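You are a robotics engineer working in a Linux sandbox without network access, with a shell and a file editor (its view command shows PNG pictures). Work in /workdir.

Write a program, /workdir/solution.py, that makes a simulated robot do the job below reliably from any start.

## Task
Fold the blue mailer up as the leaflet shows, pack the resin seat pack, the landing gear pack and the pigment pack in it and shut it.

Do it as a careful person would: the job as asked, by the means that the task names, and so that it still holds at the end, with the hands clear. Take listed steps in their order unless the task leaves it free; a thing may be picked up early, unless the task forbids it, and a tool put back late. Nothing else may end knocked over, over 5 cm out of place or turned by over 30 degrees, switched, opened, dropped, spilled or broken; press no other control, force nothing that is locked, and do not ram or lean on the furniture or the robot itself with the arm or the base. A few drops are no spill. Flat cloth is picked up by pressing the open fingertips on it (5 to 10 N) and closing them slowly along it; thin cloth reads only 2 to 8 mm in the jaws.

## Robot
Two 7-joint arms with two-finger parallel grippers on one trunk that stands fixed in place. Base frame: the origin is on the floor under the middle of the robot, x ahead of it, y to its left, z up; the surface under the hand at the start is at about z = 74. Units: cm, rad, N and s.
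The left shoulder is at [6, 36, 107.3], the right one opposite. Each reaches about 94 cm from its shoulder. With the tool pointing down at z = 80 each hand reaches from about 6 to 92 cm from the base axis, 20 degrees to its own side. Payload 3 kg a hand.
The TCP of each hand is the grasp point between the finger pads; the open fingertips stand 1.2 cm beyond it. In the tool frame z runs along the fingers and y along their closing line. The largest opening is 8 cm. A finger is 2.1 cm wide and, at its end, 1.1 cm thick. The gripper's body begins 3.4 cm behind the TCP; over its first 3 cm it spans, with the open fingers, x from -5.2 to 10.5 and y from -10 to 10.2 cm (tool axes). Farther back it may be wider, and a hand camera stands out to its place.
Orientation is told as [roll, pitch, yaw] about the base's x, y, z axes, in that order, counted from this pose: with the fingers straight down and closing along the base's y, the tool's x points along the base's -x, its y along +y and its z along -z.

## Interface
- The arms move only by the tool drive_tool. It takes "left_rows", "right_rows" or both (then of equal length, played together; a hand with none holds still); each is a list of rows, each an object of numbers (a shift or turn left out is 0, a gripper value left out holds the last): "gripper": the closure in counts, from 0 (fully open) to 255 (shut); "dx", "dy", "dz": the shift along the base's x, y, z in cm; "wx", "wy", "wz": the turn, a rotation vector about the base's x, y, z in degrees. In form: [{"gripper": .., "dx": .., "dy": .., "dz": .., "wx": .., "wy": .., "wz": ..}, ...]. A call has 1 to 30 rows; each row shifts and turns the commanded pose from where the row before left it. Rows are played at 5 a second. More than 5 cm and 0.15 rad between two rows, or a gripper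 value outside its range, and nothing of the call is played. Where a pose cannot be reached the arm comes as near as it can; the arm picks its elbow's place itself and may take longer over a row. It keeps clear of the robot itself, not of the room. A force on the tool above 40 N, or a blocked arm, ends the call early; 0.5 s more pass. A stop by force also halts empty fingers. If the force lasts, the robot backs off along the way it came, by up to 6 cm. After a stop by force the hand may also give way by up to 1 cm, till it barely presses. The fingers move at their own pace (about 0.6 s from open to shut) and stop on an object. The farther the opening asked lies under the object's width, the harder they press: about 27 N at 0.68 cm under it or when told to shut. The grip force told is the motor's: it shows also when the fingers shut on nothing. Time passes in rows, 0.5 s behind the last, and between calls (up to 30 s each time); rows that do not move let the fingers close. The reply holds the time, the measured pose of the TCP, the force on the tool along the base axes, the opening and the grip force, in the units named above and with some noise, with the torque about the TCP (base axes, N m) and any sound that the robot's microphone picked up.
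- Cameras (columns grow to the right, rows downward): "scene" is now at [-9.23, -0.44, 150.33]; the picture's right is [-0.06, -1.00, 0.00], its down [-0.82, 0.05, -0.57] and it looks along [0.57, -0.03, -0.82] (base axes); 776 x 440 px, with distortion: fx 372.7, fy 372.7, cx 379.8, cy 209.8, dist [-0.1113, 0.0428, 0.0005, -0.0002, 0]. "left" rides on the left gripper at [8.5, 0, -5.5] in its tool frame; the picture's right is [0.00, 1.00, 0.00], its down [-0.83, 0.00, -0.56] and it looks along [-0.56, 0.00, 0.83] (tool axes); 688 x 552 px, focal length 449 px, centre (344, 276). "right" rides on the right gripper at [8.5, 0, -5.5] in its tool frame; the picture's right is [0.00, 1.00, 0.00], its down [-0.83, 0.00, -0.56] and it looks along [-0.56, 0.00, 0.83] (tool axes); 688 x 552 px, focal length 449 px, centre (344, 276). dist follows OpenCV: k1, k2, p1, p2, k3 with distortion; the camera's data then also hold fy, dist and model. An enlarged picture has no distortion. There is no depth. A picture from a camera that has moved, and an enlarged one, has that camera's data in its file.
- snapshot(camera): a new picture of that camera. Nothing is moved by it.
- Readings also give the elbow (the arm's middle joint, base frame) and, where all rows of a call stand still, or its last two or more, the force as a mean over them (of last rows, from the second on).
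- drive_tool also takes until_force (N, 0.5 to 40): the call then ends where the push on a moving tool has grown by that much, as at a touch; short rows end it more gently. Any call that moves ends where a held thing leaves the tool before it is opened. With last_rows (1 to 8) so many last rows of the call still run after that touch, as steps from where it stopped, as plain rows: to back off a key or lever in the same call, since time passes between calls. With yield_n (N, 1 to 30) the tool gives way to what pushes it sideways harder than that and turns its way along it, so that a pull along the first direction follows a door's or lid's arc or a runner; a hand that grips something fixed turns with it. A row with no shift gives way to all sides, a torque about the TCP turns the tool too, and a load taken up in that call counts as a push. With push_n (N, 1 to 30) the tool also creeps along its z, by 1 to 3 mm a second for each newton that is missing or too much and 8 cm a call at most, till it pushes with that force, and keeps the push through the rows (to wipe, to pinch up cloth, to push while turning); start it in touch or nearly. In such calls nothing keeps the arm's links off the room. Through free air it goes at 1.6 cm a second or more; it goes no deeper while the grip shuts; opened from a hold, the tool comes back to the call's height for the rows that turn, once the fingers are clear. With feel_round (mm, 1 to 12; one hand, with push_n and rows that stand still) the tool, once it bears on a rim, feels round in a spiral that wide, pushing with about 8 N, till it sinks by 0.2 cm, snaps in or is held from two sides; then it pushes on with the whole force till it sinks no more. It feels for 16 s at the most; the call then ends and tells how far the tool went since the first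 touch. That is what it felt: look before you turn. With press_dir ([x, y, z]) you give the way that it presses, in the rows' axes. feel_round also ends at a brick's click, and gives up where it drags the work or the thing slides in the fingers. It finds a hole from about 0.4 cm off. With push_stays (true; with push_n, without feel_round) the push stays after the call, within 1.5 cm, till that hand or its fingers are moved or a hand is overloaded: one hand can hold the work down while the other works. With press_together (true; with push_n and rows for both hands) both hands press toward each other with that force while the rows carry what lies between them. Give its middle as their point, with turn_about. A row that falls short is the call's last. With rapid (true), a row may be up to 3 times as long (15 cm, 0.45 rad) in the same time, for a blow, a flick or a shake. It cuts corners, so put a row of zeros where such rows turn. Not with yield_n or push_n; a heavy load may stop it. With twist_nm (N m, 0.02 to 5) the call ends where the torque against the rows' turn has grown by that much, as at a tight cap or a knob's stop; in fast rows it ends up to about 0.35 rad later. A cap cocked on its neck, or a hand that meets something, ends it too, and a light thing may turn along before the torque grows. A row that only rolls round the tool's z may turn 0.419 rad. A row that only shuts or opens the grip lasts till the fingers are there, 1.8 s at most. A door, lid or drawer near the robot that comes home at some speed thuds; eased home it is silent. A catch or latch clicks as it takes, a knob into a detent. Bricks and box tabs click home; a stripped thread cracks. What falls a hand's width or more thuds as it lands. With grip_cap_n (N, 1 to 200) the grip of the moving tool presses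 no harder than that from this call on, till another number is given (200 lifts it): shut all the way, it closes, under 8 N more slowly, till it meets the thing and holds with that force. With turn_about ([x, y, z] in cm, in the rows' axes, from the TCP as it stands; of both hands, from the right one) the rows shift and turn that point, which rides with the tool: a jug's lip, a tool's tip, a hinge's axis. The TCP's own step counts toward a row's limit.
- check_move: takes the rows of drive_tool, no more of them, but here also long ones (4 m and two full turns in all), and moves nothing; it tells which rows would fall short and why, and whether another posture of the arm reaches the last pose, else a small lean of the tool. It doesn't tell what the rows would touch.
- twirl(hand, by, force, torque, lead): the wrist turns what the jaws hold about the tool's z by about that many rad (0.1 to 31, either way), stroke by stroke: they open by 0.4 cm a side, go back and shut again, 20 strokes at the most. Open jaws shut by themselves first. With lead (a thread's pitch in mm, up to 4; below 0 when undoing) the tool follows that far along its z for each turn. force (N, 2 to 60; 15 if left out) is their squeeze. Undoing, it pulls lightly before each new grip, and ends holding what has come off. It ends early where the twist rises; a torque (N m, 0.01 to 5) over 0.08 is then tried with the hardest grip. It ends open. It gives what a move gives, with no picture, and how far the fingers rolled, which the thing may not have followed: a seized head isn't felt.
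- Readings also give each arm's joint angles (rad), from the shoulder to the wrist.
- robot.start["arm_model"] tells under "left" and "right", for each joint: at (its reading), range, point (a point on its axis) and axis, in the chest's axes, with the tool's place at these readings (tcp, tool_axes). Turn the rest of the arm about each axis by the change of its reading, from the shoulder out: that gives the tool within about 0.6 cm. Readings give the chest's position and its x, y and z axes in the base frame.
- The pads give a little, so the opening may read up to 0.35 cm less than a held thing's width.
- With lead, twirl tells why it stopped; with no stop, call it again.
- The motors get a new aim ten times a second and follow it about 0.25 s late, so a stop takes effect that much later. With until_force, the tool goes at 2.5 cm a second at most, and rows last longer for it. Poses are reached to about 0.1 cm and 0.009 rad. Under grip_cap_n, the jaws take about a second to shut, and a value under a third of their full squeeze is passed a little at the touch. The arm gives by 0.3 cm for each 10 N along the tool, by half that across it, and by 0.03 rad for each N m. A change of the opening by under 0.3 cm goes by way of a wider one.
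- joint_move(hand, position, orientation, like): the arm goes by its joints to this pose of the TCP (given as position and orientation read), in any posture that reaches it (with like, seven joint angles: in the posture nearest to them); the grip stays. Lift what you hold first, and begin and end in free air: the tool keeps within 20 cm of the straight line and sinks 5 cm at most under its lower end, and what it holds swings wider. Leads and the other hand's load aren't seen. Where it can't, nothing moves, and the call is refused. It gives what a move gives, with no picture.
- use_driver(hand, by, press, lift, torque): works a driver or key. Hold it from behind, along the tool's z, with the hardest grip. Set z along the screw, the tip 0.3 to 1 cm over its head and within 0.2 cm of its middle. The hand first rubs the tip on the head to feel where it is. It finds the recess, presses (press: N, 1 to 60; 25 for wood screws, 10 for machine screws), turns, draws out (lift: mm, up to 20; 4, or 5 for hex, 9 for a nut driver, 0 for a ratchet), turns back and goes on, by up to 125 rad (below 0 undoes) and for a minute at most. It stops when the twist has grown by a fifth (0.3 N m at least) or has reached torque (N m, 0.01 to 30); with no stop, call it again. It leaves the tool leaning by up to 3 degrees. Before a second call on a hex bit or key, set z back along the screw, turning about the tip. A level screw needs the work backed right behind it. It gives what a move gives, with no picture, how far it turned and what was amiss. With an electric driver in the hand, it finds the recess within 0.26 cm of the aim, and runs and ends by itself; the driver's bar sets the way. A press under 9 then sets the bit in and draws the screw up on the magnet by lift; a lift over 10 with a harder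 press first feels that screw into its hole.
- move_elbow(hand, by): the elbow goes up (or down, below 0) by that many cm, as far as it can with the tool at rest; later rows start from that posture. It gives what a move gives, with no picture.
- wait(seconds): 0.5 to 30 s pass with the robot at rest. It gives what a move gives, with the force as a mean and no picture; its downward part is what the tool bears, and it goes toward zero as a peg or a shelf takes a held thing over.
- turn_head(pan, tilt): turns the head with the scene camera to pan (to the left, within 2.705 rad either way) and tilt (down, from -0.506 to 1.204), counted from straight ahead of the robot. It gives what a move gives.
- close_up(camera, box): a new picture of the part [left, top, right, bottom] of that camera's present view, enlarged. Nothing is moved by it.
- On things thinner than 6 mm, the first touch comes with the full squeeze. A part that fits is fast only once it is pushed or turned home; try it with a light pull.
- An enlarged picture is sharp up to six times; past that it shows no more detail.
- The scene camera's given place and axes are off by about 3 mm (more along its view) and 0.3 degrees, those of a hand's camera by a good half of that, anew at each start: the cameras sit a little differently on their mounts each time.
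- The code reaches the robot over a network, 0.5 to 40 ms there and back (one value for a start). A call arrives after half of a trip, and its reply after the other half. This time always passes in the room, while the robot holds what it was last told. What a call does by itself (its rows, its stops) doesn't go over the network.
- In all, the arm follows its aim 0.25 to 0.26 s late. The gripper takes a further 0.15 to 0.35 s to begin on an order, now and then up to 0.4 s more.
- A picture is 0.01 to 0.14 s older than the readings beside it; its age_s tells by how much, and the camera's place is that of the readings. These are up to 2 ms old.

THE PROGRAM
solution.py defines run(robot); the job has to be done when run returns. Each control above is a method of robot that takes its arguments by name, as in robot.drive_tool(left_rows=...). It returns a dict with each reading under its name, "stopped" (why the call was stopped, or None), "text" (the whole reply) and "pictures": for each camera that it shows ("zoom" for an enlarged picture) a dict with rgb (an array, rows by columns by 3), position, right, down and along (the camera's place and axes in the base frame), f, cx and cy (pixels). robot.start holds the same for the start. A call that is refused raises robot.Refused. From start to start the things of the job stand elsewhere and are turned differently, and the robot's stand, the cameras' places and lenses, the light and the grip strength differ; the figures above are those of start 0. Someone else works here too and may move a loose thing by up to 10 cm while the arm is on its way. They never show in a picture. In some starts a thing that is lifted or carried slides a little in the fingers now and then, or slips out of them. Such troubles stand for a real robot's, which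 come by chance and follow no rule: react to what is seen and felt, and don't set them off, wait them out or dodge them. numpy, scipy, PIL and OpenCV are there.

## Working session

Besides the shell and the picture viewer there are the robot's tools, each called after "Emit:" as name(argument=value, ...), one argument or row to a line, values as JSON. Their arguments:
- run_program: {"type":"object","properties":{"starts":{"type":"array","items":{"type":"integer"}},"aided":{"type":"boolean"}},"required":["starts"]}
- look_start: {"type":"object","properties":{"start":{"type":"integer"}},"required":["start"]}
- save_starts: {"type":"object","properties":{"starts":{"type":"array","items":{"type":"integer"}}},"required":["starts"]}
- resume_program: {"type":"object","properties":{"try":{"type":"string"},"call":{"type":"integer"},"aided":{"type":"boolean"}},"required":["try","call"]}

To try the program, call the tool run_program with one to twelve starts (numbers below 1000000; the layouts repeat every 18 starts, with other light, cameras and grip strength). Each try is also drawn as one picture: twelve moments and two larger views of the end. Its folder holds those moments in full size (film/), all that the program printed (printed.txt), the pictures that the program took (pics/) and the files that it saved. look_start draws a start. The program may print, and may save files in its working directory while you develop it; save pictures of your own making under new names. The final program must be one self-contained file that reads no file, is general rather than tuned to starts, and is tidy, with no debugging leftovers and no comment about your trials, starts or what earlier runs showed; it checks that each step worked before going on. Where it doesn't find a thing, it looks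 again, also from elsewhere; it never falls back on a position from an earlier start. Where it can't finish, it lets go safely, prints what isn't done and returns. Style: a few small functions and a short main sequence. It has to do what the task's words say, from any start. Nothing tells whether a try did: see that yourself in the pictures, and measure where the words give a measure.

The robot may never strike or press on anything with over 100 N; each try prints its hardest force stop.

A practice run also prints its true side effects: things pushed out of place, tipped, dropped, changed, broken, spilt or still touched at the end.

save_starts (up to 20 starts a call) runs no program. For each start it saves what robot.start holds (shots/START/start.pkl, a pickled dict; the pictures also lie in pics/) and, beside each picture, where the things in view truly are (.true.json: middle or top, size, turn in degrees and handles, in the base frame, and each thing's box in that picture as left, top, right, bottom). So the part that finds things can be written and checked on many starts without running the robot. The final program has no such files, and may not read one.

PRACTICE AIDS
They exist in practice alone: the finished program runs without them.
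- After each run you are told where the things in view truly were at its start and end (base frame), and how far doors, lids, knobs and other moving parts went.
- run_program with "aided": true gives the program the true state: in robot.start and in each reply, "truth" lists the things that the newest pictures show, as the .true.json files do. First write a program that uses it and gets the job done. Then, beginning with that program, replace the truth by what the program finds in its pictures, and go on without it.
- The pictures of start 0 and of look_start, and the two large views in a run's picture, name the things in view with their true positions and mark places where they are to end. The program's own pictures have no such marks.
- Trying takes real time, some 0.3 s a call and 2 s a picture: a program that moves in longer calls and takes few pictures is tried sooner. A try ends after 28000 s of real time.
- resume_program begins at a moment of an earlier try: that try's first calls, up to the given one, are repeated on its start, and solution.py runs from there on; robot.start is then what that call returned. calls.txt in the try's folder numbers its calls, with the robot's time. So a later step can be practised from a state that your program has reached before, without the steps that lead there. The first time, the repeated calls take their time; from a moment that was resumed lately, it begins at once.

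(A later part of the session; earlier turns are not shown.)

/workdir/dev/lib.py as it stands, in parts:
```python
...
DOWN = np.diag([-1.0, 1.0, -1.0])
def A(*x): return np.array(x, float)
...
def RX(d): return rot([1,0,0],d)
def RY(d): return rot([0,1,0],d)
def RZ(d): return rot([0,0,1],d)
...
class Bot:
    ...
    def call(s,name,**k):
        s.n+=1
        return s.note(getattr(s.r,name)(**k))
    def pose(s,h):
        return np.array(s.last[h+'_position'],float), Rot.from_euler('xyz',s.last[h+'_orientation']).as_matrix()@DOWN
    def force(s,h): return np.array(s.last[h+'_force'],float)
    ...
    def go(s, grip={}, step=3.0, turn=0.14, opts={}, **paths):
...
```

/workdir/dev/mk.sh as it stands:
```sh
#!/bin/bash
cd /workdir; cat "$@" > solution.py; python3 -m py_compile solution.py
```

Emit:
run_program(
  starts=[13],
  aided=true,
)

```text
start 13: the program ran to its end; ended at 87 s after 56 calls; force stops 0; side effects: mailer is still touched; picture: runs/007_start13/film.png
truly, at the start (base frame, cm): blue mailer middle [53.3, 16.5, 74.1], turned -83.0 degrees; resin seat pack middle [51.8, -32.4, 75.2], turned 169.0 degrees; blue mailer inside top [53.7, 16.5, 74.3], turned -83.0 degrees; landing gear pack middle [52.7, -25.3, 75.2], turned 172.0 degrees; pigment pack middle [53.7, -18.2, 75.2], turned 175.0 degrees; spares tray middle [52.7, -25.3, 74.4], turned 172.0 degrees; blue mailer left outer wall middle [51.7, 29.1, 74.1], turned to -0.0 degrees (shut 90.0, open 0.0); blue mailer front wall middle [45.4, 15.4, 74.1], turned to 0.0 degrees (shut 90.0, open 0.0); blue mailer left front ear middle [44.0, 27.1, 74.1], turned to -0.0 degrees (shut 90.0, open 0.0); blue mailer left wall top middle [51.3, 32.3, 74.1], turned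 to -0.0 degrees (shut 90.0, open 0.0); blue mailer left back ear middle [59.7, 29.1, 74.1], turned to 0.0 degrees (shut 90.0, open 0.0); blue mailer back wall middle [61.3, 17.5, 74.1], turned to -0.0 degrees (shut 90.0, open 0.0); blue mailer left inner wall middle [50.9, 35.5, 74.1], turned to -0.0 degrees (shut 90.0, open 0.0); blue mailer right inner wall middle [55.8, -2.5, 74.1], turned to -0.0 degrees (shut 90.0, open 0.0); blue mailer right front ear middle [47.0, 3.8, 74.1], turned to -0.0 degrees (shut 90.0, open 0.0); blue mailer right outer wall middle [55.0, 3.8, 74.1], turned to -0.0 degrees (shut 90.0, open 0.0)
truly, at the end (base frame, cm): blue mailer middle [53.5, 16.6, 74.1], turned -83.0 degrees; resin seat pack middle [51.8, -32.4, 75.2], turned 169.0 degrees; blue mailer inside top [53.9, 16.6, 74.3], turned -83.0 degrees; landing gear pack middle [52.7, -25.3, 75.2], turned 172.0 degrees; pigment pack middle [53.7, -18.2, 75.2], turned 175.0 degrees; blue mailer right outer wall middle [55.1, 3.9, 74.2], turned to 0.1 degrees (shut 90.0, open 0.0); blue mailer left front ear middle [44.2, 27.2, 74.2], turned to -0.0 degrees (shut 90.0, open 0.0); blue mailer right wall top middle [55.5, 0.7, 74.2], turned to -0.0 degrees (shut 90.0, open 0.0); blue mailer front wall middle [45.6, 15.6, 74.2], turned to 1.3 degrees (shut 90.0, open 0.0); blue mailer right front ear middle [47.2, 3.9, 74.2], turned to 0.0 degrees (shut 90.0, open 0.0); blue mailer right back ear middle [62.8, 5.9, 74.2], turned to 0.0 degrees (shut 90.0, open 0.0); blue mailer left outer wall middle [51.9, 29.2, 74.2], turned to -0.0 degrees (shut 90.0, open 0.0); blue mailer right inner wall middle [55.9, -2.4, 74.2], turned to -0.0 degrees (shut 90.0, open 0.0); blue mailer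 back wall middle [61.5, 17.6, 74.2], turned to 0.0 degrees (shut 90.0, open 0.0); blue mailer left wall top middle [51.5, 32.4, 74.2], turned to -0.0 degrees (shut 90.0, open 0.0); blue mailer left inner wall middle [51.1, 35.5, 74.2], turned to -0.0 degrees (shut 90.0, open 0.0)
truly, parts that move: blue mailer left outer wall turns from 90 (shut) to 0 (open) degrees: -0 at the start, -0 to -0 on the way, -0 at the end; blue mailer front wall turns from 90 (shut) to 0 (open) degrees: 0 at the start, 0 to 1.4 on the way, 1.3 at the end; blue mailer left front ear turns from 90 (shut) to 0 (open) degrees: -0 at the start, -0 to -0 on the way, -0 at the end; blue mailer left wall top turns from 90 (shut) to 0 (open) degrees: -0 at the start, -0 to -0 on the way, -0 at the end; blue mailer left back ear turns from 90 (shut) to 0 (open) degrees: 0 at the start, 0 to 0 on the way, -0 at the end; blue mailer back wall turns from 90 (shut) to 0 (open) degrees: -0 at the start, -0 to -0 on the way, 0 at the end; blue mailer left inner wall turns from 90 (shut) to 0 (open) degrees: -0 at the start, -0 to -0 on the way, -0 at the end; blue mailer right inner wall turns from 90 (shut) to 0 (open) degrees: -0 at the start, -0 to -0 on the way, -0 at the end
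  [3] stopped: stopped in row 8 (right hand): the force on the tool changed by as much as was asked; the commanded pose now lies on the row's line, as far along as the tool got
  [5] stopped: stopped in row 8 (left hand): the force on the tool changed by as much as was asked; the commanded pose now lies on the row's line, as far along as the tool got
```

```bash
cd /workdir; d=$(ls -d runs/* | tail -1); cat $d/log.txt
```

```text
6 table 0.0 [53.3, 16.5, 74.1] -83.0 FL [-0.6 -0.   1.5] pL [-7.99  6.01  1.56]
8 edge 0.0 [53.4, 16.5, 74.1] -83.0 FL [-3.6  1.3  1.9] pL [-6.95  6.08  1.55]
10 0 1.4 [53.5, 16.5, 74.1] -83.0 FL [ 0.1  0.6 -0.3] pL [-6.62  6.08  2.02]
12 1 1.4 [53.5, 16.5, 74.1] -83.0 FL [ 1.  -0.1  0.2] pL [-5.81  6.06  2.57]
14 2 1.4 [53.5, 16.5, 74.1] -83.0 FL [-0.7 -0.1  0.4] pL [-4.96  6.07  3.02]
16 3 1.4 [53.5, 16.5, 74.1] -83.0 FL [-0.6  0.9  0.2] pL [-4.17  6.09  3.51]
18 4 1.4 [53.5, 16.5, 74.1] -83.0 FL [ 0.1 -0.3  0. ] pL [-3.27  6.12  4.04]
20 (-9.5, 2.5) 1.4 [53.5, 16.5, 74.1] -83.0 FL [ 0.4  0.3 -0.5] pL [-5.63  5.9   4.11]
22 (-8.5, 2.8) 1.4 [53.5, 16.5, 74.1] -83.0 FL [ 0.4 -0.5  0.8] pL [-4.63  5.93  4.3 ]
24 (-12, 2.8) 1.4 [53.5, 16.5, 74.1] -83.0 FL [-0.8  0.1  0. ] pL [-8.07  5.98  4.33]
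26 (-8.5, 2.8) 1.3 [53.5, 16.5, 74.1] -83.0 FL [-0.5 -0.4  0.1] pL [-4.58  5.95  4.19]
28 (-7, 3.5) 1.3 [53.5, 16.5, 74.1] -83.0 FL [ 1.1  0.1 -0.3] pL [-3.    5.95  4.95]
30 (-12, 3.5) 1.3 [53.5, 16.5, 74.1] -83.0 FL [-0.4 -0.5 -0.3] pL [-8.08  5.92  4.99]
32 (-7, 3.5) 1.3 [53.5, 16.5, 74.1] -83.0 FL [-0.5  0.4  0. ] pL [-3.15  5.98  4.92]
34 (-5.3, 4) 1.3 [53.5, 16.5, 74.1] -83.0 FL [ 0.8 -0.1  0.5] pL [-1.42  5.9   5.31]
36 (-7, 4) 1.3 [53.5, 16.5, 74.1] -83.0 FL [ 0.3 -0.1  0.4] pL [-3.07  6.01  5.56]
38 (-8, 4) 1.3 [53.5, 16.5, 74.1] -83.0 FL [ 0.5 -0.3 -0.6] pL [-4.11  5.93  5.39]
40 (-12, 4) 1.3 [53.5, 16.5, 74.1] -83.0 FL [0.1 0.5 0.5] pL [-8.04  5.89  5.44]
42 wait 1.3 [53.5, 16.6, 74.1] -83.0 FL [-0.1  0.  -0.3] pL [-8.03  5.89  5.44]
44 wait 1.3 [53.5, 16.6, 74.1] -83.0 FL [ 0.4 -0.3  0.8] pL [-8.03  5.89  5.44]
46 (-5.3, 4) 1.3 [53.5, 16.6, 74.1] -83.0 FL [ 0.5 -0.1 -0.3] pL [-1.45  6.13  5.33]
48 (-4, 4) 1.3 [53.5, 16.6, 74.1] -83.0 FL [-0.1 -0.6 -0.3] pL [-0.13  6.    5.31]
50 (-3, 4) 1.3 [53.5, 16.6, 74.1] -83.0 FL [ 0.4 -0.6 -0.4] pL [0.89 6.   5.4 ]
52 (-10, 4) 1.3 [53.5, 16.6, 74.1] -83.0 FL [-0.7 -1.  -0.3] pL [-6.18  6.    5.41]
54 wait 1.3 [53.5, 16.6, 74.1] -83.0 FL [-0.6  0.7  0.3] pL [-6.18  6.    5.39]
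56 wait 1.3 [53.5, 16.6, 74.1] -83.0 FL [-0.2  0.1 -0.7] pL [-6.18  6.    5.39]
```

```bash
cd /workdir; cat > dev/e2.py <<'EOF'
def run(robot):
    b=Bot(robot); f=open('log.txt','w')
    m=b.truth['blue mailer']; c=A(*m['centre']); c[2]=74; M=RZ(m['yaw']+90)
    def W(x,y,z,R): return (c+M@A(x,y,z),M@R)
    def show(tag):
        b.call('snapshot',camera='right'); 
        print(b.n,tag,b.truth['blue mailer front wall']['now'],b.truth['blue mailer']['centre'],b.truth['blue mailer']['yaw'],'FL',(M.T@b.force('left')).round(1),'pL',M.T@(b.pose('left')[0]-c+b.pose('left')[1]@A(0,-4,1.2)),file=f,flush=True)
    def sync(): b.cmd['left']=(b.pose('left')[0],b.cmd['left'][1])
    RR=RX(30)@RZ(-90)@DOWN
    RL=RY(-4)@RZ(-90)@DOWN
    Y=5.5
    def T(x,z,R=RL):  # lower edge of the near pad at x,z
        p=A(x,Y,z)-R@A(0,-4,1.2)
        return W(*p,R)
    b.go(left=T(-13,12),right=W(0,-7,12,RR),grip={'left':0,'right':30})
    b.go(left=T(-12,1.2),right=W(0,-7,3,RR))
    r=b.go(right=W(0,-7,0.5,RR),step=0.3,opts=dict(until_force=10))
    r=b.call('drive_tool',right_rows=[{}]*3,push_n=30,press_dir=[0,0,-1],push_stays=True)
    b.go(left=T(-12,-.5),step=.2,opts=dict(until_force=3)); show('table')
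    p,R=b.cmd['left']
    b.go(left=(p+M@A(1.2,0,0),R),step=0.2,opts=dict(push_n=1.5,press_dir=[0,0,-1])); sync(); show('edge')
    b.call('drive_tool',left_rows=[{}]*5,push_n=12,press_dir=list(M@A(1,0,0))); show('press')
    for k in range(12):
        r=b.call('drive_tool',left_rows=[{'dz':.07}]*(2 if k<6 else 5),push_n=12,press_dir=list(M@A(1,0,0))); sync(); show(k)
        if abs(b.force('left')[0])<2: break
    RM=RY(-4)@RZ(-90)@DOWN
    for x,z in ((-9.5,2.5),(-8.5,2.8),(-12,2.8),(-8.5,2.8),(-7,3.5),(-12,3.5),(-7,3.5),(-5.3,4),(-7,4),(-8,4),(-12,4)):
        if b.truth['blue mailer front wall']['now']<5: return
        b.go(left=T(x,z),step=0.6); show((x,z))
    for k in range(2):
        b.call('wait',seconds=10); show('wait')
    for x,z in ((-5.3,4),(-4,4),(-3,4),(-10,4)):
        b.go(left=T(x,z),step=0.6); show((x,z))
    for k in range(2):
        b.call('wait',seconds=10); show('wait')
EOF
dev/mk.sh dev/lib.py dev/e2.py
```

```text
(no output)
```

Emit:
run_program(
  starts=[13],
  aided=true,
)

```text
start 13: the program ran to its end; ended at 17 s after 18 calls; force stops 0; side effects: mailer is still touched; picture: runs/008_start13/film.png
truly, at the start (base frame, cm): blue mailer middle [53.3, 16.5, 74.1], turned -83.0 degrees; resin seat pack middle [51.8, -32.4, 75.2], turned 169.0 degrees; blue mailer inside top [53.7, 16.5, 74.3], turned -83.0 degrees; landing gear pack middle [52.7, -25.3, 75.2], turned 172.0 degrees; pigment pack middle [53.7, -18.2, 75.2], turned 175.0 degrees; spares tray middle [52.7, -25.3, 74.4], turned 172.0 degrees; blue mailer left outer wall middle [51.7, 29.1, 74.1], turned to -0.0 degrees (shut 90.0, open 0.0); blue mailer front wall middle [45.4, 15.4, 74.1], turned to 0.0 degrees (shut 90.0,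 open 0.0); blue mailer left front ear middle [44.0, 27.1, 74.1], turned to -0.0 degrees (shut 90.0, open 0.0); blue mailer left wall top middle [51.3, 32.3, 74.1], turned to -0.0 degrees (shut 90.0, open 0.0); blue mailer left back ear middle [59.7, 29.1, 74.1], turned to 0.0 degrees (shut 90.0, open 0.0); blue mailer back wall middle [61.3, 17.5, 74.1], turned to -0.0 degrees (shut 90.0, open 0.0); blue mailer left inner wall middle [50.9, 35.5, 74.1], turned to -0.0 degrees (shut 90.0, open 0.0); blue mailer right inner wall middle [55.8, -2.5, 74.1], turned to -0.0 degrees (shut 90.0, open 0.0); blue mailer right front ear middle [47.0, 3.8, 74.1], turned to -0.0 degrees (shut 90.0, open 0.0); blue mailer right outer wall middle [55.0, 3.8, 74.1], turned to -0.0 degrees (shut 90.0, open 0.0)
truly, at the end (base frame, cm): blue mailer middle [54.1, 16.4, 74.1], turned -85.0 degrees; resin seat pack middle [51.8, -32.4, 75.2], turned 169.0 degrees; blue mailer inside top [54.5, 16.4, 74.3], turned -85.0 degrees; landing gear pack middle [52.7, -25.3, 75.2], turned 172.0 degrees; pigment pack middle [53.7, -18.2, 75.2], turned 175.0 degrees; blue mailer front wall middle [46.1, 15.8, 74.2], turned to 1.3 degrees (shut 90.0, open 0.0); blue mailer right outer wall middle [55.1, 3.7, 74.2], turned to 0.2 degrees (shut 90.0, open 0.0); blue mailer left front ear middle [45.2, 27.5, 74.2], turned to 0.0 degrees (shut 90.0, open 0.0); blue mailer right wall top middle [55.3, 0.5, 74.2], turned to -0.0 degrees (shut 90.0, open 0.0); blue mailer right front ear middle [47.1, 4.1, 74.2], turned to 0.0 degrees (shut 90.0, open 0.0); blue mailer right back ear middle [62.9, 5.3, 74.2], turned to 0.0 degrees (shut 90.0, open 0.0); blue mailer left outer wall middle [53.1, 29.1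, 74.2], turned to 0.2 degrees (shut 90.0, open 0.0); blue mailer back wall middle [62.1, 17.0, 74.2], turned to 0.0 degrees (shut 90.0, open 0.0); blue mailer right inner wall middle [55.6, -2.7, 74.2], turned to -0.0 degrees (shut 90.0, open 0.0); blue mailer left wall top middle [52.8, 32.3, 74.2], turned to -0.0 degrees (shut 90.0, open 0.0); blue mailer left inner wall middle [52.5, 35.5, 74.2], turned to -0.0 degrees (shut 90.0, open 0.0)
truly, parts that move: blue mailer left outer wall turns from 90 (shut) to 0 (open) degrees: -0 at the start, -0 to 0.2 on the way, 0.2 at the end; blue mailer front wall turns from 90 (shut) to 0 (open) degrees: 0 at the start, 0 to 2.1 on the way, 1.3 at the end; blue mailer left front ear turns from 90 (shut) to 0 (open) degrees: -0 at the start, -0 to -0 on the way, 0 at the end; blue mailer left wall top turns from 90 (shut) to 0 (open) degrees: -0 at the start, -0 to -0 on the way, -0 at the end; blue mailer left back ear turns from 90 (shut) to 0 (open) degrees: 0 at the start, 0 to 0 on the way, 0 at the end; blue mailer back wall turns from 90 (shut) to 0 (open) degrees: -0 at the start, -0 to -0 on the way, 0 at the end; blue mailer left inner wall turns from 90 (shut) to 0 (open) degrees: -0 at the start, -0 to -0 on the way, -0 at the end; blue mailer right inner wall turns from 90 (shut) to 0 (open) degrees: -0 at the start, -0 to -0 on the way, -0 at the end
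  [3] stopped: stopped in row 8 (right hand): the force on the tool changed by as much as was asked; the commanded pose now lies on the row's line, as far along as the tool got
  [5] stopped: stopped in row 8 (left hand): the force on the tool changed by as much as was asked; the commanded pose now lies on the row's line, as far along as the tool got
```

```bash
cd /workdir; d=$(ls -d runs/* | tail -1); cat $d/log.txt
```

```text
6 table 0.0 [53.3, 16.5, 74.1] -83.0 FL [0.6 0.3 0. ] pL [-11.95   5.56   0.06]
8 edge 0.0 [53.4, 16.5, 74.1] -83.0 FL [-3.1  0.1  2.4] pL [-10.89   5.61   0.08]
10 press 0.0 [53.6, 16.5, 74.1] -84.0 FL [-9.3  0.9  3.5] pL [-10.53   5.71   0.06]
12 0 0.0 [53.7, 16.5, 74.1] -84.0 FL [-7.8  2.   0.5] pL [-10.38   5.76   0.09]
14 1 0.7 [53.8, 16.4, 74.1] -84.0 FL [-7.9  2.4 -1.3] pL [-10.28   5.78   0.13]
16 2 2.1 [54.0, 16.4, 74.1] -85.0 FL [-7.9  2.5 -1.3] pL [-10.09   5.74   0.3 ]
18 3 1.3 [54.1, 16.4, 74.1] -85.0 FL [ 0.3  0.1 -1.2] pL [-9.53  5.57  0.63]
```

```bash
cd /workdir; cat > dev/e4.py <<'EOF'
def run(robot):
    b=Bot(robot); f=open('log.txt','w')
    m=b.truth['blue mailer']; c=A(*m['centre']); c[2]=74; M=RZ(m['yaw']+90)
    def W(x,y,z,R): return (c+M@A(x,y,z),M@R)
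    def ang(): return [b.truth['blue mailer left '+k]['now'] for k in ('outer wall','wall top','inner wall')]
    TIP=A(0,4,1.2)
    def show(tag):
        b.call('snapshot',camera='right'); 
        print(b.n,tag,ang(),b.truth['blue mailer']['centre'],'FL',(M.T@b.force('left')).round(1),'pL',M.T@(b.pose('left')[0]-c+b.pose('left')[1]@TIP),file=f,flush=True)
    def sync(): b.cmd['left']=(b.pose('left')[0],b.cmd['left'][1])
    RR=RX(30)@RZ(-90)@DOWN
    RL=RX(-3)@DOWN
    def T(y,z,R=RL):  # lower edge of the near pad at x,z
        p=A(2.6,y,z)-R@TIP
        return W(*p,R)
    b.go(left=T(23,12),right=W(0,-7,12,RR),grip={'left':0,'right':30})
    b.go(left=T(23,1.2),right=W(0,-7,3,RR))
    r=b.go(right=W(0,-7,0.5,RR),step=0.3,opts=dict(until_force=10))
    r=b.call('drive_tool',right_rows=[{}]*3,push_n=30,press_dir=[0,0,-1],push_stays=True)
    b.go(left=T(23,-.5),step=.2,opts=dict(until_force=3)); show('table')
    p,R=b.cmd['left']
    b.go(left=(p+M@A(0,-1.3,0),R),step=0.2,opts=dict(push_n=1.5,press_dir=[0,0,-1])); sync(); show('edge')
    b.call('drive_tool',left_rows=[{}]*5,push_n=6,press_dir=list(M@A(0,-1,0))); show('press')
    for k in range(12):
        r=b.call('drive_tool',left_rows=[{'dz':.07}]*(2 if k<4 else 5),push_n=6,press_dir=list(M@A(0,-1,0))); sync(); show(k)
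        if abs(b.force('left')[1])<1.5: break
    def arc(th,r=10):
        t=np.radians(th); return T(9.8+r*np.cos(t)+.15*np.sin(t),.15+r*np.sin(t)-.15*np.cos(t))
EOF
dev/mk.sh dev/lib.py dev/e4.py
```

```text
(no output)
```

Emit:
run_program(
  starts=[13],
  aided=true,
)

```text
start 13: the program ran to its end; ended at 28 s after 30 calls; force stops 0; side effects: mailer is still touched; picture: runs/009_start13/film.png
truly, at the start (base frame, cm): blue mailer middle [53.3, 16.5, 74.1], turned -83.0 degrees; resin seat pack middle [51.8, -32.4, 75.2], turned 169.0 degrees; blue mailer inside top [53.7, 16.5, 74.3], turned -83.0 degrees; landing gear pack middle [52.7, -25.3, 75.2], turned 172.0 degrees; pigment pack middle [53.7, -18.2, 75.2], turned 175.0 degrees; spares tray middle [52.7, -25.3, 74.4], turned 172.0 degrees; blue mailer left outer wall middle [51.7, 29.1, 74.1], turned to -0.0 degrees (shut 90.0, open 0.0); blue mailer front wall middle [45.4, 15.4, 74.1], turned to 0.0 degrees (shut 90.0, open 0.0); blue mailer left front ear middle [44.0, 27.1, 74.1], turned to -0.0 degrees (shut 90.0, open 0.0); blue mailer left wall top middle [51.3, 32.3, 74.1], turned to -0.0 degrees (shut 90.0, open 0.0); blue mailer left back ear middle [59.7, 29.1, 74.1], turned to 0.0 degrees (shut 90.0, open 0.0); blue mailer back wall middle [61.3, 17.5, 74.1], turned to -0.0 degrees (shut 90.0, open 0.0); blue mailer left inner wall middle [50.9, 35.5, 74.1], turned to -0.0 degrees (shut 90.0, open 0.0); blue mailer right inner wall middle [55.8, -2.5, 74.1], turned to -0.0 degrees (shut 90.0, open 0.0); blue mailer right front ear middle [47.0, 3.8, 74.1], turned to -0.0 degrees (shut 90.0, open 0.0); blue mailer right outer wall middle [55.0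, 3.8, 74.1], turned to -0.0 degrees (shut 90.0, open 0.0)
truly, at the end (base frame, cm): blue mailer middle [53.4, 16.5, 74.1], turned -83.0 degrees; resin seat pack middle [51.8, -32.4, 75.2], turned 169.0 degrees; blue mailer inside top [53.8, 16.6, 74.3], turned -83.0 degrees; landing gear pack middle [52.7, -25.3, 75.2], turned 172.0 degrees; pigment pack middle [53.7, -18.2, 75.2], turned 175.0 degrees; blue mailer left wall top middle [51.3, 32.4, 74.2], turned to -0.1 degrees (shut 90.0, open 0.0); blue mailer left inner wall middle [50.9, 35.5, 74.2], turned to 0.1 degrees (shut 90.0, open 0.0); blue mailer right outer wall middle [55.1, 3.9, 74.2], turned to 0.1 degrees (shut 90.0, open 0.0); blue mailer left outer wall middle [51.8, 29.1, 74.2], turned to 0.2 degrees (shut 90.0, open 0.0); blue mailer left back ear middle [59.7, 29.2, 74.2], turned to -0.0 degrees (shut 90.0, open 0.0); blue mailer right wall top middle [55.5, 0.6, 74.2], turned to -0.0 degrees (shut 90.0, open 0.0); blue mailer right front ear middle [47.1, 3.8, 74.2], turned to 0.0 degrees (shut 90.0, open 0.0); blue mailer right back ear middle [62.8, 5.9, 74.2], turned to 0.0 degrees (shut 90.0, open 0.0); blue mailer front wall middle [45.5, 15.5, 74.2], turned to 0.0 degrees (shut 90.0, open 0.0); blue mailer back wall middle [61.4, 17.5, 74.1], turned to 0.0 degrees (shut 90.0, open 0.0); blue mailer right inner wall middle [55.9, -2.5, 74.2], turned to -0.0 degrees (shut 90.0, open 0.0)
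truly, parts that move: blue mailer left outer wall turns from 90 (shut) to 0 (open) degrees: -0 at the start, -0 to 3.7 on the way, 0.2 at the end; blue mailer front wall turns from 90 (shut) to 0 (open) degrees: 0 at the start, 0 to 0 on the way, 0 at the end; blue mailer left front ear turns from 90 (shut) to 0 (open) degrees: -0 at the start, -0 to -0 on the way, -0 at the end; blue mailer left wall top turns from 90 (shut) to 0 (open) degrees: -0 at the start, -0.1 to 7.1 on the way, -0.1 at the end; blue mailer left back ear turns from 90 (shut) to 0 (open) degrees: 0 at the start, 0 to 0 on the way, -0 at the end; blue mailer back wall turns from 90 (shut) to 0 (open) degrees: -0 at the start, -0 to -0 on the way, 0 at the end; blue mailer left inner wall turns from 90 (shut) to 0 (open) degrees: -0 at the start, -0 to 6.8 on the way, 0.1 at the end; blue mailer right inner wall turns from 90 (shut) to 0 (open) degrees: -0 at the start, -0 to -0 on the way, -0 at the end
  [3] stopped: stopped in row 7 (right hand): the force on the tool changed by as much as was asked; the commanded pose now lies on the row's line, as far along as the tool got
  [5] stopped: stopped in row 8 (left hand): the force on the tool changed by as much as was asked; the commanded pose now lies on the row's line, as far along as the tool got
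```

```bash
cd /workdir; d=$(ls -d runs/* | tail -1); cat $d/log.txt
```

```text
6 table [0.0, -0.0, -0.0] [53.4, 16.5, 74.1] FL [ 0.4 -1.6 -0.4] pL [ 2.6  23.06  0.08]
8 edge [-0.0, -0.0, -0.0] [53.4, 16.5, 74.1] FL [-1.2  2.8  2.6] pL [ 2.64 21.93  0.05]
10 press [0.0, -0.0, -0.0] [53.4, 16.5, 74.1] FL [1.4 5.4 0.8] pL [ 2.64 21.91  0.06]
12 0 [0.0, -0.0, -0.0] [53.4, 16.5, 74.1] FL [-0.3  5.4  0.8] pL [ 2.64 21.89  0.06]
14 1 [0.9, -0.0, -0.0] [53.4, 16.5, 74.1] FL [ 1.4  5.7 -0.2] pL [ 2.64 21.89  0.22]
16 2 [1.5, 0.1, -0.0] [53.4, 16.5, 74.1] FL [ 1.   6.1 -0.2] pL [ 2.64 21.91  0.37]
18 3 [2.1, 0.4, 0.2] [53.4, 16.5, 74.1] FL [1.3 6.  0.5] pL [ 2.64 21.87  0.55]
20 4 [2.2, 2.1, 1.8] [53.4, 16.5, 74.1] FL [0.6 5.8 0.5] pL [ 2.63 21.85  0.94]
22 5 [2.5, 3.6, 3.3] [53.4, 16.5, 74.1] FL [1.3 6.6 0.5] pL [ 2.63 21.82  1.27]
24 6 [3.0, 4.4, 4.1] [53.4, 16.5, 74.1] FL [ 0.2  6.  -0.7] pL [ 2.62 21.76  1.57]
26 7 [3.2, 5.9, 5.5] [53.4, 16.5, 74.1] FL [-0.5  6.3  0.6] pL [ 2.63 21.69  1.92]
28 8 [3.7, 7.1, 6.8] [53.4, 16.5, 74.1] FL [ 0.9  5.4 -0.1] pL [ 2.63 21.62  2.29]
30 9 [0.2, -0.1, 0.1] [53.4, 16.5, 74.1] FL [-0.6  0.2 -0.3] pL [ 2.59 21.2   2.69]
```

```bash
cd /workdir; cat > dev/e5.py <<'EOF'
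def run(robot):
    b=Bot(robot); f=open('log.txt','w')
    m=b.truth['blue mailer']; c=A(*m['centre']); c[2]=74; M=RZ(m['yaw']+90)
    def W(x,y,z,R): return (c+M@A(x,y,z),M@R)
    TIP=A(-.9,0,1.2)
    def show(tag):
        r=b.call('snapshot',camera='right'); 
        print(b.n,tag,b.truth['blue mailer front wall']['now'],b.truth['blue mailer']['centre'],b.truth['blue mailer']['yaw'],'FL',(M.T@b.force('left')).round(1),'pL',M.T@(b.pose('left')[0]-c+b.pose('left')[1]@TIP),'t',b.last['time'],file=f,flush=True)
    RR=RX(30)@RZ(-90)@DOWN
    b.go(left=W(-8,22,15,DOWN),right=W(0,-7,12,RR),grip={'left':255,'right':30})
    b.go(right=W(0,-7,3,RR))
    r=b.go(right=W(0,-7,0.5,RR),step=0.3,opts=dict(until_force=10))
    r=b.call('drive_tool',right_rows=[{}]*3,push_n=8,press_dir=[0,0,-1])
    d=M@A(-.6,0,0)
    r=b.call('drive_tool',right_rows=[{'dx':d[0],'dy':d[1]}]*3,push_n=8,press_dir=[0,0,-1]); print(b.force('right'),file=f)
    r=b.call('drive_tool',right_rows=[{'dx':d[0],'dy':d[1]}]*5,push_n=8,press_dir=[0,0,-1]); print(b.force('right'),file=f)
    r=b.call('drive_tool',right_rows=[{}]*3,push_n=25,press_dir=[0,0,-1],push_stays=True)
    show('dragged')
    m=b.truth['blue mailer']; c=A(*m['centre']); c[2]=74; M=RZ(m['yaw']+90)
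    RL=RY(-45)@DOWN
    def T(x,z,R=RL): return W(*(A(x,8,z)-R@TIP),R)
    b.go(left=T(-13,8)); b.go(left=T(-12,-.8)); b.go(left=T(-10.2,-.8),step=.3); show('under')
    def arc(th,r=5.0):
        t=np.radians(th); return T(-5.15-r*np.cos(t)-.15*np.sin(t),.15+r*np.sin(t)-.15*np.cos(t))
    last=-8
    for th in (0,5,10,20,30,45,30,20,10,20,45,60,75,90,75,60,45,30):
        b.go(left=[arc(a) for a in np.linspace(last,th,5)[1:]]+[arc(th)]*3,step=.6); show(th); last=th
    for k in range(2):
        b.call('wait',seconds=10); show('wait')
    for th in (60,90,105,120,105,90,75,60,45):
        b.go(left=[arc(a) for a in np.linspace(last,th,5)[1:]]+[arc(th)]*3,step=.6); show(th); last=th
    for k in range(2):
        b.call('wait',seconds=10); show('wait')
EOF
dev/mk.sh dev/lib.py dev/e5.py
```

```text
(no output)
```

Emit:
run_program(
  starts=[13],
  aided=true,
)

```text
start 13: the program ran to its end; ended at 115 s after 74 calls; force stops 1, the hardest at 40 N; side effects: mailer front is still touched; picture: runs/010_start13/film.png
truly, at the start (base frame, cm): blue mailer middle [53.3, 16.5, 74.1], turned -83.0 degrees; resin seat pack middle [51.8, -32.4, 75.2], turned 169.0 degrees; blue mailer inside top [53.7, 16.5, 74.3], turned -83.0 degrees; landing gear pack middle [52.7, -25.3, 75.2], turned 172.0 degrees; pigment pack middle [53.7, -18.2, 75.2], turned 175.0 degrees; spares tray middle [52.7, -25.3, 74.4], turned 172.0 degrees; blue mailer left outer wall middle [51.7, 29.1, 74.1], turned to -0.0 degrees (shut 90.0, open 0.0); blue mailer front wall middle [45.4, 15.4, 74.1], turned to 0.0 degrees (shut 90.0, open 0.0); blue mailer left front ear middle [44.0, 27.1, 74.1], turned to -0.0 degrees (shut 90.0, open 0.0); blue mailer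 left wall top middle [51.3, 32.3, 74.1], turned to -0.0 degrees (shut 90.0, open 0.0); blue mailer left back ear middle [59.7, 29.1, 74.1], turned to 0.0 degrees (shut 90.0, open 0.0); blue mailer back wall middle [61.3, 17.5, 74.1], turned to -0.0 degrees (shut 90.0, open 0.0); blue mailer left inner wall middle [50.9, 35.5, 74.1], turned to -0.0 degrees (shut 90.0, open 0.0); blue mailer right inner wall middle [55.8, -2.5, 74.1], turned to -0.0 degrees (shut 90.0, open 0.0); blue mailer right front ear middle [47.0, 3.8, 74.1], turned to -0.0 degrees (shut 90.0, open 0.0); blue mailer right outer wall middle [55.0, 3.8, 74.1], turned to -0.0 degrees (shut 90.0, open 0.0)
truly, at the end (base frame, cm): blue mailer middle [51.3, 15.7, 74.1], turned -90.0 degrees; resin seat pack middle [51.8, -32.4, 75.2], turned 169.0 degrees; blue mailer inside top [51.7, 15.7, 74.3], turned -90.0 degrees; landing gear pack middle [52.7, -25.3, 75.2], turned 172.0 degrees; pigment pack middle [53.7, -18.2, 75.2], turned 175.0 degrees; blue mailer right outer wall middle [51.3, 3.0, 74.2], turned to 0.4 degrees (shut 90.0, open 0.0); blue mailer left front ear middle [43.3, 27.4, 74.2], turned to 0.0 degrees (shut 90.0, open 0.0); blue mailer right front ear middle [43.4, 4.0, 74.2], turned to 1.1 degrees (shut 90.0, open 0.0); blue mailer front wall middle [43.2, 15.7, 74.2], turned to 0.5 degrees (shut 90.0, open 0.0); blue mailer right wall top middle [51.3, -0.3, 74.2], turned to 0.0 degrees (shut 90.0, open 0.0); blue mailer right back ear middle [59.2, 4.0, 74.2], turned to 0.9 degrees (shut 90.0, open 0.0); blue mailer back wall middle [59.3, 15.7, 74.2], turned to 0.4 degrees (shut 90.0, open 0.0); blue mailer right inner wall middle [51.3, -3.4, 74.2], turned to -0.0 degrees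 (shut 90.0, open 0.0); blue mailer left outer wall middle [51.2, 28.5, 74.2], turned to 0.0 degrees (shut 90.0, open 0.0); blue mailer left wall top middle [51.2, 31.7, 74.2], turned to 0.0 degrees (shut 90.0, open 0.0); blue mailer left inner wall middle [51.2, 34.9, 74.2], turned to 0.0 degrees (shut 90.0, open 0.0)
truly, parts that move: blue mailer left outer wall turns from 90 (shut) to 0 (open) degrees: -0 at the start, -0 to 0.1 on the way, 0 at the end; blue mailer front wall turns from 90 (shut) to 0 (open) degrees: 0 at the start, 0 to 15.9 on the way, 0.5 at the end; blue mailer left front ear turns from 90 (shut) to 0 (open) degrees: -0 at the start, -0 to 0.1 on the way, 0 at the end; blue mailer left wall top turns from 90 (shut) to 0 (open) degrees: -0 at the start, -0 to -0 on the way, 0 at the end; blue mailer left back ear turns from 90 (shut) to 0 (open) degrees: 0 at the start, 0 to 0 on the way, 0 at the end; blue mailer back wall turns from 90 (shut) to 0 (open) degrees: -0 at the start, -0 to 1.2 on the way, 0.4 at the end; blue mailer left inner wall turns from 90 (shut) to 0 (open) degrees: -0 at the start, -0 to -0 on the way, 0 at the end; blue mailer right inner wall turns from 90 (shut) to 0 (open) degrees: -0 at the start, -0 to -0 on the way, -0 at the end
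  [3] stopped: stopped in row 8 (right hand): the force on the tool changed by as much as was asked; the commanded pose now lies on the row's line, as far along as the tool got
  [27] stopped: stopped in row 4 (right hand): the force on the tool passed its limit at 40 N (the readings are from after the stop); the commanded pose is now the measured one
```

```bash
cd /workdir; d=$(ls -d runs/* | tail -1); cat $d/log.txt
```

```text
[ 2.7 -0.1  8.4]
[3.6 1.  7.6]
8 dragged 0.0 [50.5, 16.1, 74.1] -86.0 FL [-0.4 -0.1  0.2] pL [-6.99 21.81 13.9 ] t 11.2
12 under 0.0 [50.5, 16.1, 74.1] -86.0 FL [-16.2   2.5   3. ] pL [-10.61   7.79  -0.61] t 19.0
14 0 1.2 [50.5, 16.1, 74.1] -86.0 FL [-17.8   5.2 -10.7] pL [-10.61   7.77  -0.45] t 21.0
16 5 7.5 [50.7, 16.0, 74.2] -87.0 FL [-3.2  1.1 -3.6] pL [-10.18   7.84   0.38] t 23.0
18 10 8.8 [50.8, 16.0, 74.4] -88.0 FL [-4.2  2.3 -4.1] pL [-10.04   7.86   0.78] t 24.9
20 20 11.0 [51.0, 15.9, 74.8] -88.0 FL [-4.5  1.  -3.5] pL [-9.78  7.85  1.76] t 26.9
22 30 12.4 [51.2, 15.8, 75.1] -89.0 FL [-5.2  2.1 -3.3] pL [-9.44  7.86  2.41] t 28.8
24 45 15.9 [51.4, 15.7, 75.5] -91.0 FL [-7.5  0.9 -5.3] pL [-8.91  7.82  3.52] t 30.8
26 30 11.2 [51.3, 15.8, 75.0] -90.0 FL [-2.5  1.2 -4. ] pL [-9.44  7.89  2.47] t 32.7
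28 20 0.4 [51.2, 15.8, 74.1] -90.0 FL [-0.7 -0.2  0.1] pL [-9.63  7.98  2.18] t 34.0
30 10 0.4 [51.2, 15.8, 74.1] -90.0 FL [-0.7 -0.1 -1.2] pL [-10.07   8.03   0.77] t 36.2
32 20 0.4 [51.2, 15.8, 74.1] -90.0 FL [ 0.1 -0.5  0.8] pL [-9.88  7.92  1.66] t 38.1
34 45 0.4 [51.2, 15.8, 74.1] -90.0 FL [0.  0.6 0.1] pL [-8.81  7.99  3.47] t 40.1
36 60 0.4 [51.2, 15.8, 74.1] -90.0 FL [-0.2  0.7  0. ] pL [-7.82  7.98  4.34] t 42.0
38 75 0.4 [51.2, 15.8, 74.1] -90.0 FL [-0.1  0.6  0.4] pL [-6.73  8.04  4.88] t 44.0
40 90 0.4 [51.2, 15.8, 74.1] -90.0 FL [-0.3 -0.6 -1.1] pL [-5.4   7.97  5.1 ] t 46.0
42 75 0.4 [51.2, 15.8, 74.1] -90.0 FL [-0.5  0.8  0.3] pL [-6.61  8.05  4.95] t 47.9
44 60 0.4 [51.2, 15.8, 74.1] -90.0 FL [-0.1  0.3  0.3] pL [-7.77  7.89  4.39] t 49.9
46 45 0.4 [51.2, 15.8, 74.1] -90.0 FL [ 0.4 -0.1  0.4] pL [-8.82  7.95  3.59] t 51.8
48 30 0.4 [51.2, 15.8, 74.1] -90.0 FL [-0.9  0.2 -0.7] pL [-9.54  7.96  2.49] t 53.8
50 wait 0.4 [51.2, 15.8, 74.1] -90.0 FL [0.5 1.  0.3] pL [-9.54  7.96  2.49] t 64.3
52 wait 0.5 [51.2, 15.8, 74.1] -90.0 FL [0.8 0.2 0.1] pL [-9.54  7.96  2.49] t 74.9
54 60 0.5 [51.2, 15.8, 74.1] -90.0 FL [ 0.7 -1.1  0.2] pL [-7.68  7.92  4.4 ] t 77.6
56 90 0.5 [51.3, 15.7, 74.1] -90.0 FL [-0.4  0.1  0.6] pL [-5.22  7.97  5.01] t 80.4
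58 105 0.5 [51.3, 15.7, 74.1] -90.0 FL [-0.3  0.  -0.2] pL [-3.98  7.94  5.04] t 82.3
60 120 0.5 [51.3, 15.7, 74.1] -90.0 FL [-0.3 -0.2 -0.2] pL [-2.73  7.96  4.55] t 84.3
62 105 0.5 [51.3, 15.7, 74.1] -90.0 FL [0.4 0.6 0.4] pL [-3.96  7.96  4.98] t 86.3
64 90 0.5 [51.3, 15.7, 74.1] -90.0 FL [-0.6  0.6 -0.1] pL [-5.28  7.95  5.17] t 88.2
66 75 0.5 [51.3, 15.7, 74.1] -90.0 FL [ 0.4 -0.3  0.4] pL [-6.62  7.82  4.95] t 90.2
68 60 0.5 [51.3, 15.7, 74.1] -90.0 FL [-0.7 -0.4  0.4] pL [-7.75  7.82  4.44] t 92.1
70 45 0.5 [51.3, 15.7, 74.1] -90.0 FL [0.4 0.2 0.1] pL [-8.78  7.85  3.56] t 94.1
72 wait 0.5 [51.3, 15.7, 74.1] -90.0 FL [ 0.6 -0.6  0.3] pL [-8.78  7.86  3.56] t 104.6
74 wait 0.5 [51.3, 15.7, 74.1] -90.0 FL [-0.1 -0.4 -0.9] pL [-8.78  7.86  3.56] t 115.2
```

```bash
cd /workdir; cat > dev/e6.py <<'EOF'
def run(robot):
    b=Bot(robot); f=open('log.txt','w')
    m=b.truth['blue mailer']; c=A(*m['centre']); c[2]=74; M=RZ(m['yaw']+90)
    def W(x,y,z,R): return (c+M@A(x,y,z),M@R)
    def ang(): return [b.truth['blue mailer left '+k]['now'] for k in ('outer wall','wall top','inner wall')]
    TIP=A(0,4,1.2)
    def tip(): return M.T@(b.pose('left')[0]-c+b.pose('left')[1]@TIP)
    def show(tag):
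        b.call('snapshot',camera='right'); 
        print(b.n,tag,ang(),b.truth['blue mailer']['centre'],'FL',(M.T@b.force('left')).round(1),'pL',tip(),file=f,flush=True)
    def sync(): b.cmd['left']=b.pose('left')
    RR=RX(30)@RZ(-90)@DOWN
    RL=RX(-2)@DOWN
    def T(y,z,R=RL):  # lower edge of the near pad at x,z
        p=A(2.6,y,z)-R@TIP
        return W(*p,R)
    b.go(left=T(23,12),right=W(0,-3,12,RR),grip={'left':0,'right':30})
    b.go(left=T(23,1.2),right=W(0,-3,3,RR))
    r=b.go(right=W(0,-3,0.5,RR),step=0.3,opts=dict(until_force=10))
    r=b.call('drive_tool',right_rows=[{}]*3,push_n=25,press_dir=[0,0,-1],push_stays=True)
    b.go(left=T(23,-.5),step=.2,opts=dict(until_force=3)); show('table')
    p,R=b.cmd['left']
    b.go(left=(p+M@A(0,-1.3,0),R),step=0.2,opts=dict(push_n=1.5,press_dir=[0,0,-1])); sync(); show('edge')
    P=dict(push_n=5,press_dir=list(M@A(0,-1,0)))
    b.call('drive_tool',left_rows=[{}]*5,**P); show('press')
    for k in range(7):
        w=M@A(-1.2,0,0)*(k>0)
        r=b.call('drive_tool',left_rows=[{'dz':.08,'wx':w[0],'wy':w[1]}]*4,turn_about=list(b.pose('left')[1]@TIP),**P); sync(); show(k)
        if abs(b.force('left')[1])<1.5: break
    def arc(th,r=10):
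        t=np.radians(th); return T(9.8+r*np.cos(t)+.15*np.sin(t),.15+r*np.sin(t)-.15*np.cos(t),RX(-35)@DOWN)
    last=10
    b.go(left=arc(10),step=.3); show('under')
    for th in (20,30,40,50,60,45,30,20,60,75,90,75,60,45,30):
        b.go(left=[arc(a) for a in np.linspace(last,th,5)[1:]]+[arc(th)]*4,step=.6); show(th); last=th
    for k in range(2):
        b.call('wait',seconds=10); show('wait')
    for th in (60,90,105,120,135,120,105,90,75,60,45):
        b.go(left=[arc(a) for a in np.linspace(last,th,5)[1:]]+[arc(th)]*4,step=.6); show(th); last=th
    for k in range(2):
        b.call('wait',seconds=10); show('wait')
EOF
dev/mk.sh dev/lib.py dev/e6.py
```

```text
(no output)
```

Emit:
run_program(
  starts=[13],
  aided=true,
)

```text
start 13: the program ran to its end; ended at 142 s after 84 calls; force stops 0; side effects: mailer is still touched; picture: runs/011_start13/film.png
truly, at the start (base frame, cm): blue mailer middle [53.3, 16.5, 74.1], turned -83.0 degrees; resin seat pack middle [51.8, -32.4, 75.2], turned 169.0 degrees; blue mailer inside top [53.7, 16.5, 74.3], turned -83.0 degrees; landing gear pack middle [52.7, -25.3, 75.2], turned 172.0 degrees; pigment pack middle [53.7, -18.2, 75.2], turned 175.0 degrees; spares tray middle [52.7, -25.3, 74.4], turned 172.0 degrees; blue mailer left outer wall middle [51.7, 29.1, 74.1], turned to -0.0 degrees (shut 90.0, open 0.0); blue mailer front wall middle [45.4, 15.4, 74.1], turned to 0.0 degrees (shut 90.0, open 0.0); blue mailer left front ear middle [44.0, 27.1, 74.1], turned to -0.0 degrees (shut 90.0, open 0.0); blue mailer left wall top middle [51.3, 32.3, 74.1], turned to -0.0 degrees (shut 90.0, open 0.0); blue mailer left back ear middle [59.7, 29.1, 74.1], turned to 0.0 degrees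 (shut 90.0, open 0.0); blue mailer back wall middle [61.3, 17.5, 74.1], turned to -0.0 degrees (shut 90.0, open 0.0); blue mailer left inner wall middle [50.9, 35.5, 74.1], turned to -0.0 degrees (shut 90.0, open 0.0); blue mailer right inner wall middle [55.8, -2.5, 74.1], turned to -0.0 degrees (shut 90.0, open 0.0); blue mailer right front ear middle [47.0, 3.8, 74.1], turned to -0.0 degrees (shut 90.0, open 0.0); blue mailer right outer wall middle [55.0, 3.8, 74.1], turned to -0.0 degrees (shut 90.0, open 0.0)
truly, at the end (base frame, cm): blue mailer middle [53.5, 16.5, 74.1], turned -83.0 degrees; resin seat pack middle [51.8, -32.4, 75.2], turned 169.0 degrees; blue mailer inside top [53.9, 16.6, 74.3], turned -83.0 degrees; landing gear pack middle [52.7, -25.3, 75.2], turned 172.0 degrees; pigment pack middle [53.7, -18.2, 75.2], turned 175.0 degrees; blue mailer front wall middle [45.5, 15.5, 74.2], turned to 0.1 degrees (shut 90.0, open 0.0); blue mailer back wall middle [61.5, 17.6, 74.2], turned to 0.0 degrees (shut 90.0, open 0.0); blue mailer right outer wall middle [55.1, 3.9, 74.2], turned to 0.1 degrees (shut 90.0, open 0.0); blue mailer left outer wall middle [51.8, 29.2, 74.2], turned to 0.4 degrees (shut 90.0, open 0.0); blue mailer left wall top middle [51.4, 32.4, 74.2], turned to 0.1 degrees (shut 90.0, open 0.0); blue mailer left inner wall middle [51.0, 35.5, 74.2], turned to 0.3 degrees (shut 90.0, open 0.0); blue mailer left back ear middle [59.8, 29.2, 74.2], turned to 0.0 degrees (shut 90.0, open 0.0); blue mailer right front ear middle [47.1, 3.9, 74.2], turned to 0.0 degrees (shut 90.0, open 0.0); blue mailer right back ear middle [62.8, 5.9, 74.2], turned to 0.1 degrees (shut 90.0, open 0.0); blue mailer right wall top middle [55.5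, 0.7, 74.2], turned to -0.0 degrees (shut 90.0, open 0.0); blue mailer left front ear middle [44.1, 27.2, 74.2], turned to 0.0 degrees (shut 90.0, open 0.0)
truly, parts that move: blue mailer left outer wall turns from 90 (shut) to 0 (open) degrees: -0 at the start, -0 to 2.6 on the way, 0.4 at the end; blue mailer front wall turns from 90 (shut) to 0 (open) degrees: 0 at the start, 0 to 0.1 on the way, 0.1 at the end; blue mailer left front ear turns from 90 (shut) to 0 (open) degrees: -0 at the start, -0 to -0 on the way, 0 at the end; blue mailer left wall top turns from 90 (shut) to 0 (open) degrees: -0 at the start, -0 to 5.4 on the way, 0.1 at the end; blue mailer left back ear turns from 90 (shut) to 0 (open) degrees: 0 at the start, 0 to 0 on the way, 0 at the end; blue mailer back wall turns from 90 (shut) to 0 (open) degrees: -0 at the start, -0 to -0 on the way, 0 at the end; blue mailer left inner wall turns from 90 (shut) to 0 (open) degrees: -0 at the start, -0 to 5.1 on the way, 0.3 at the end; blue mailer right inner wall turns from 90 (shut) to 0 (open) degrees: -0 at the start, -0 to -0 on the way, -0 at the end
  [3] stopped: stopped in row 8 (right hand): the force on the tool changed by as much as was asked; the commanded pose now lies on the row's line, as far along as the tool got
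  [5] stopped: stopped in row 8 (left hand): the force on the tool changed by as much as was asked; the commanded pose now lies on the row's line, as far along as the tool got
```

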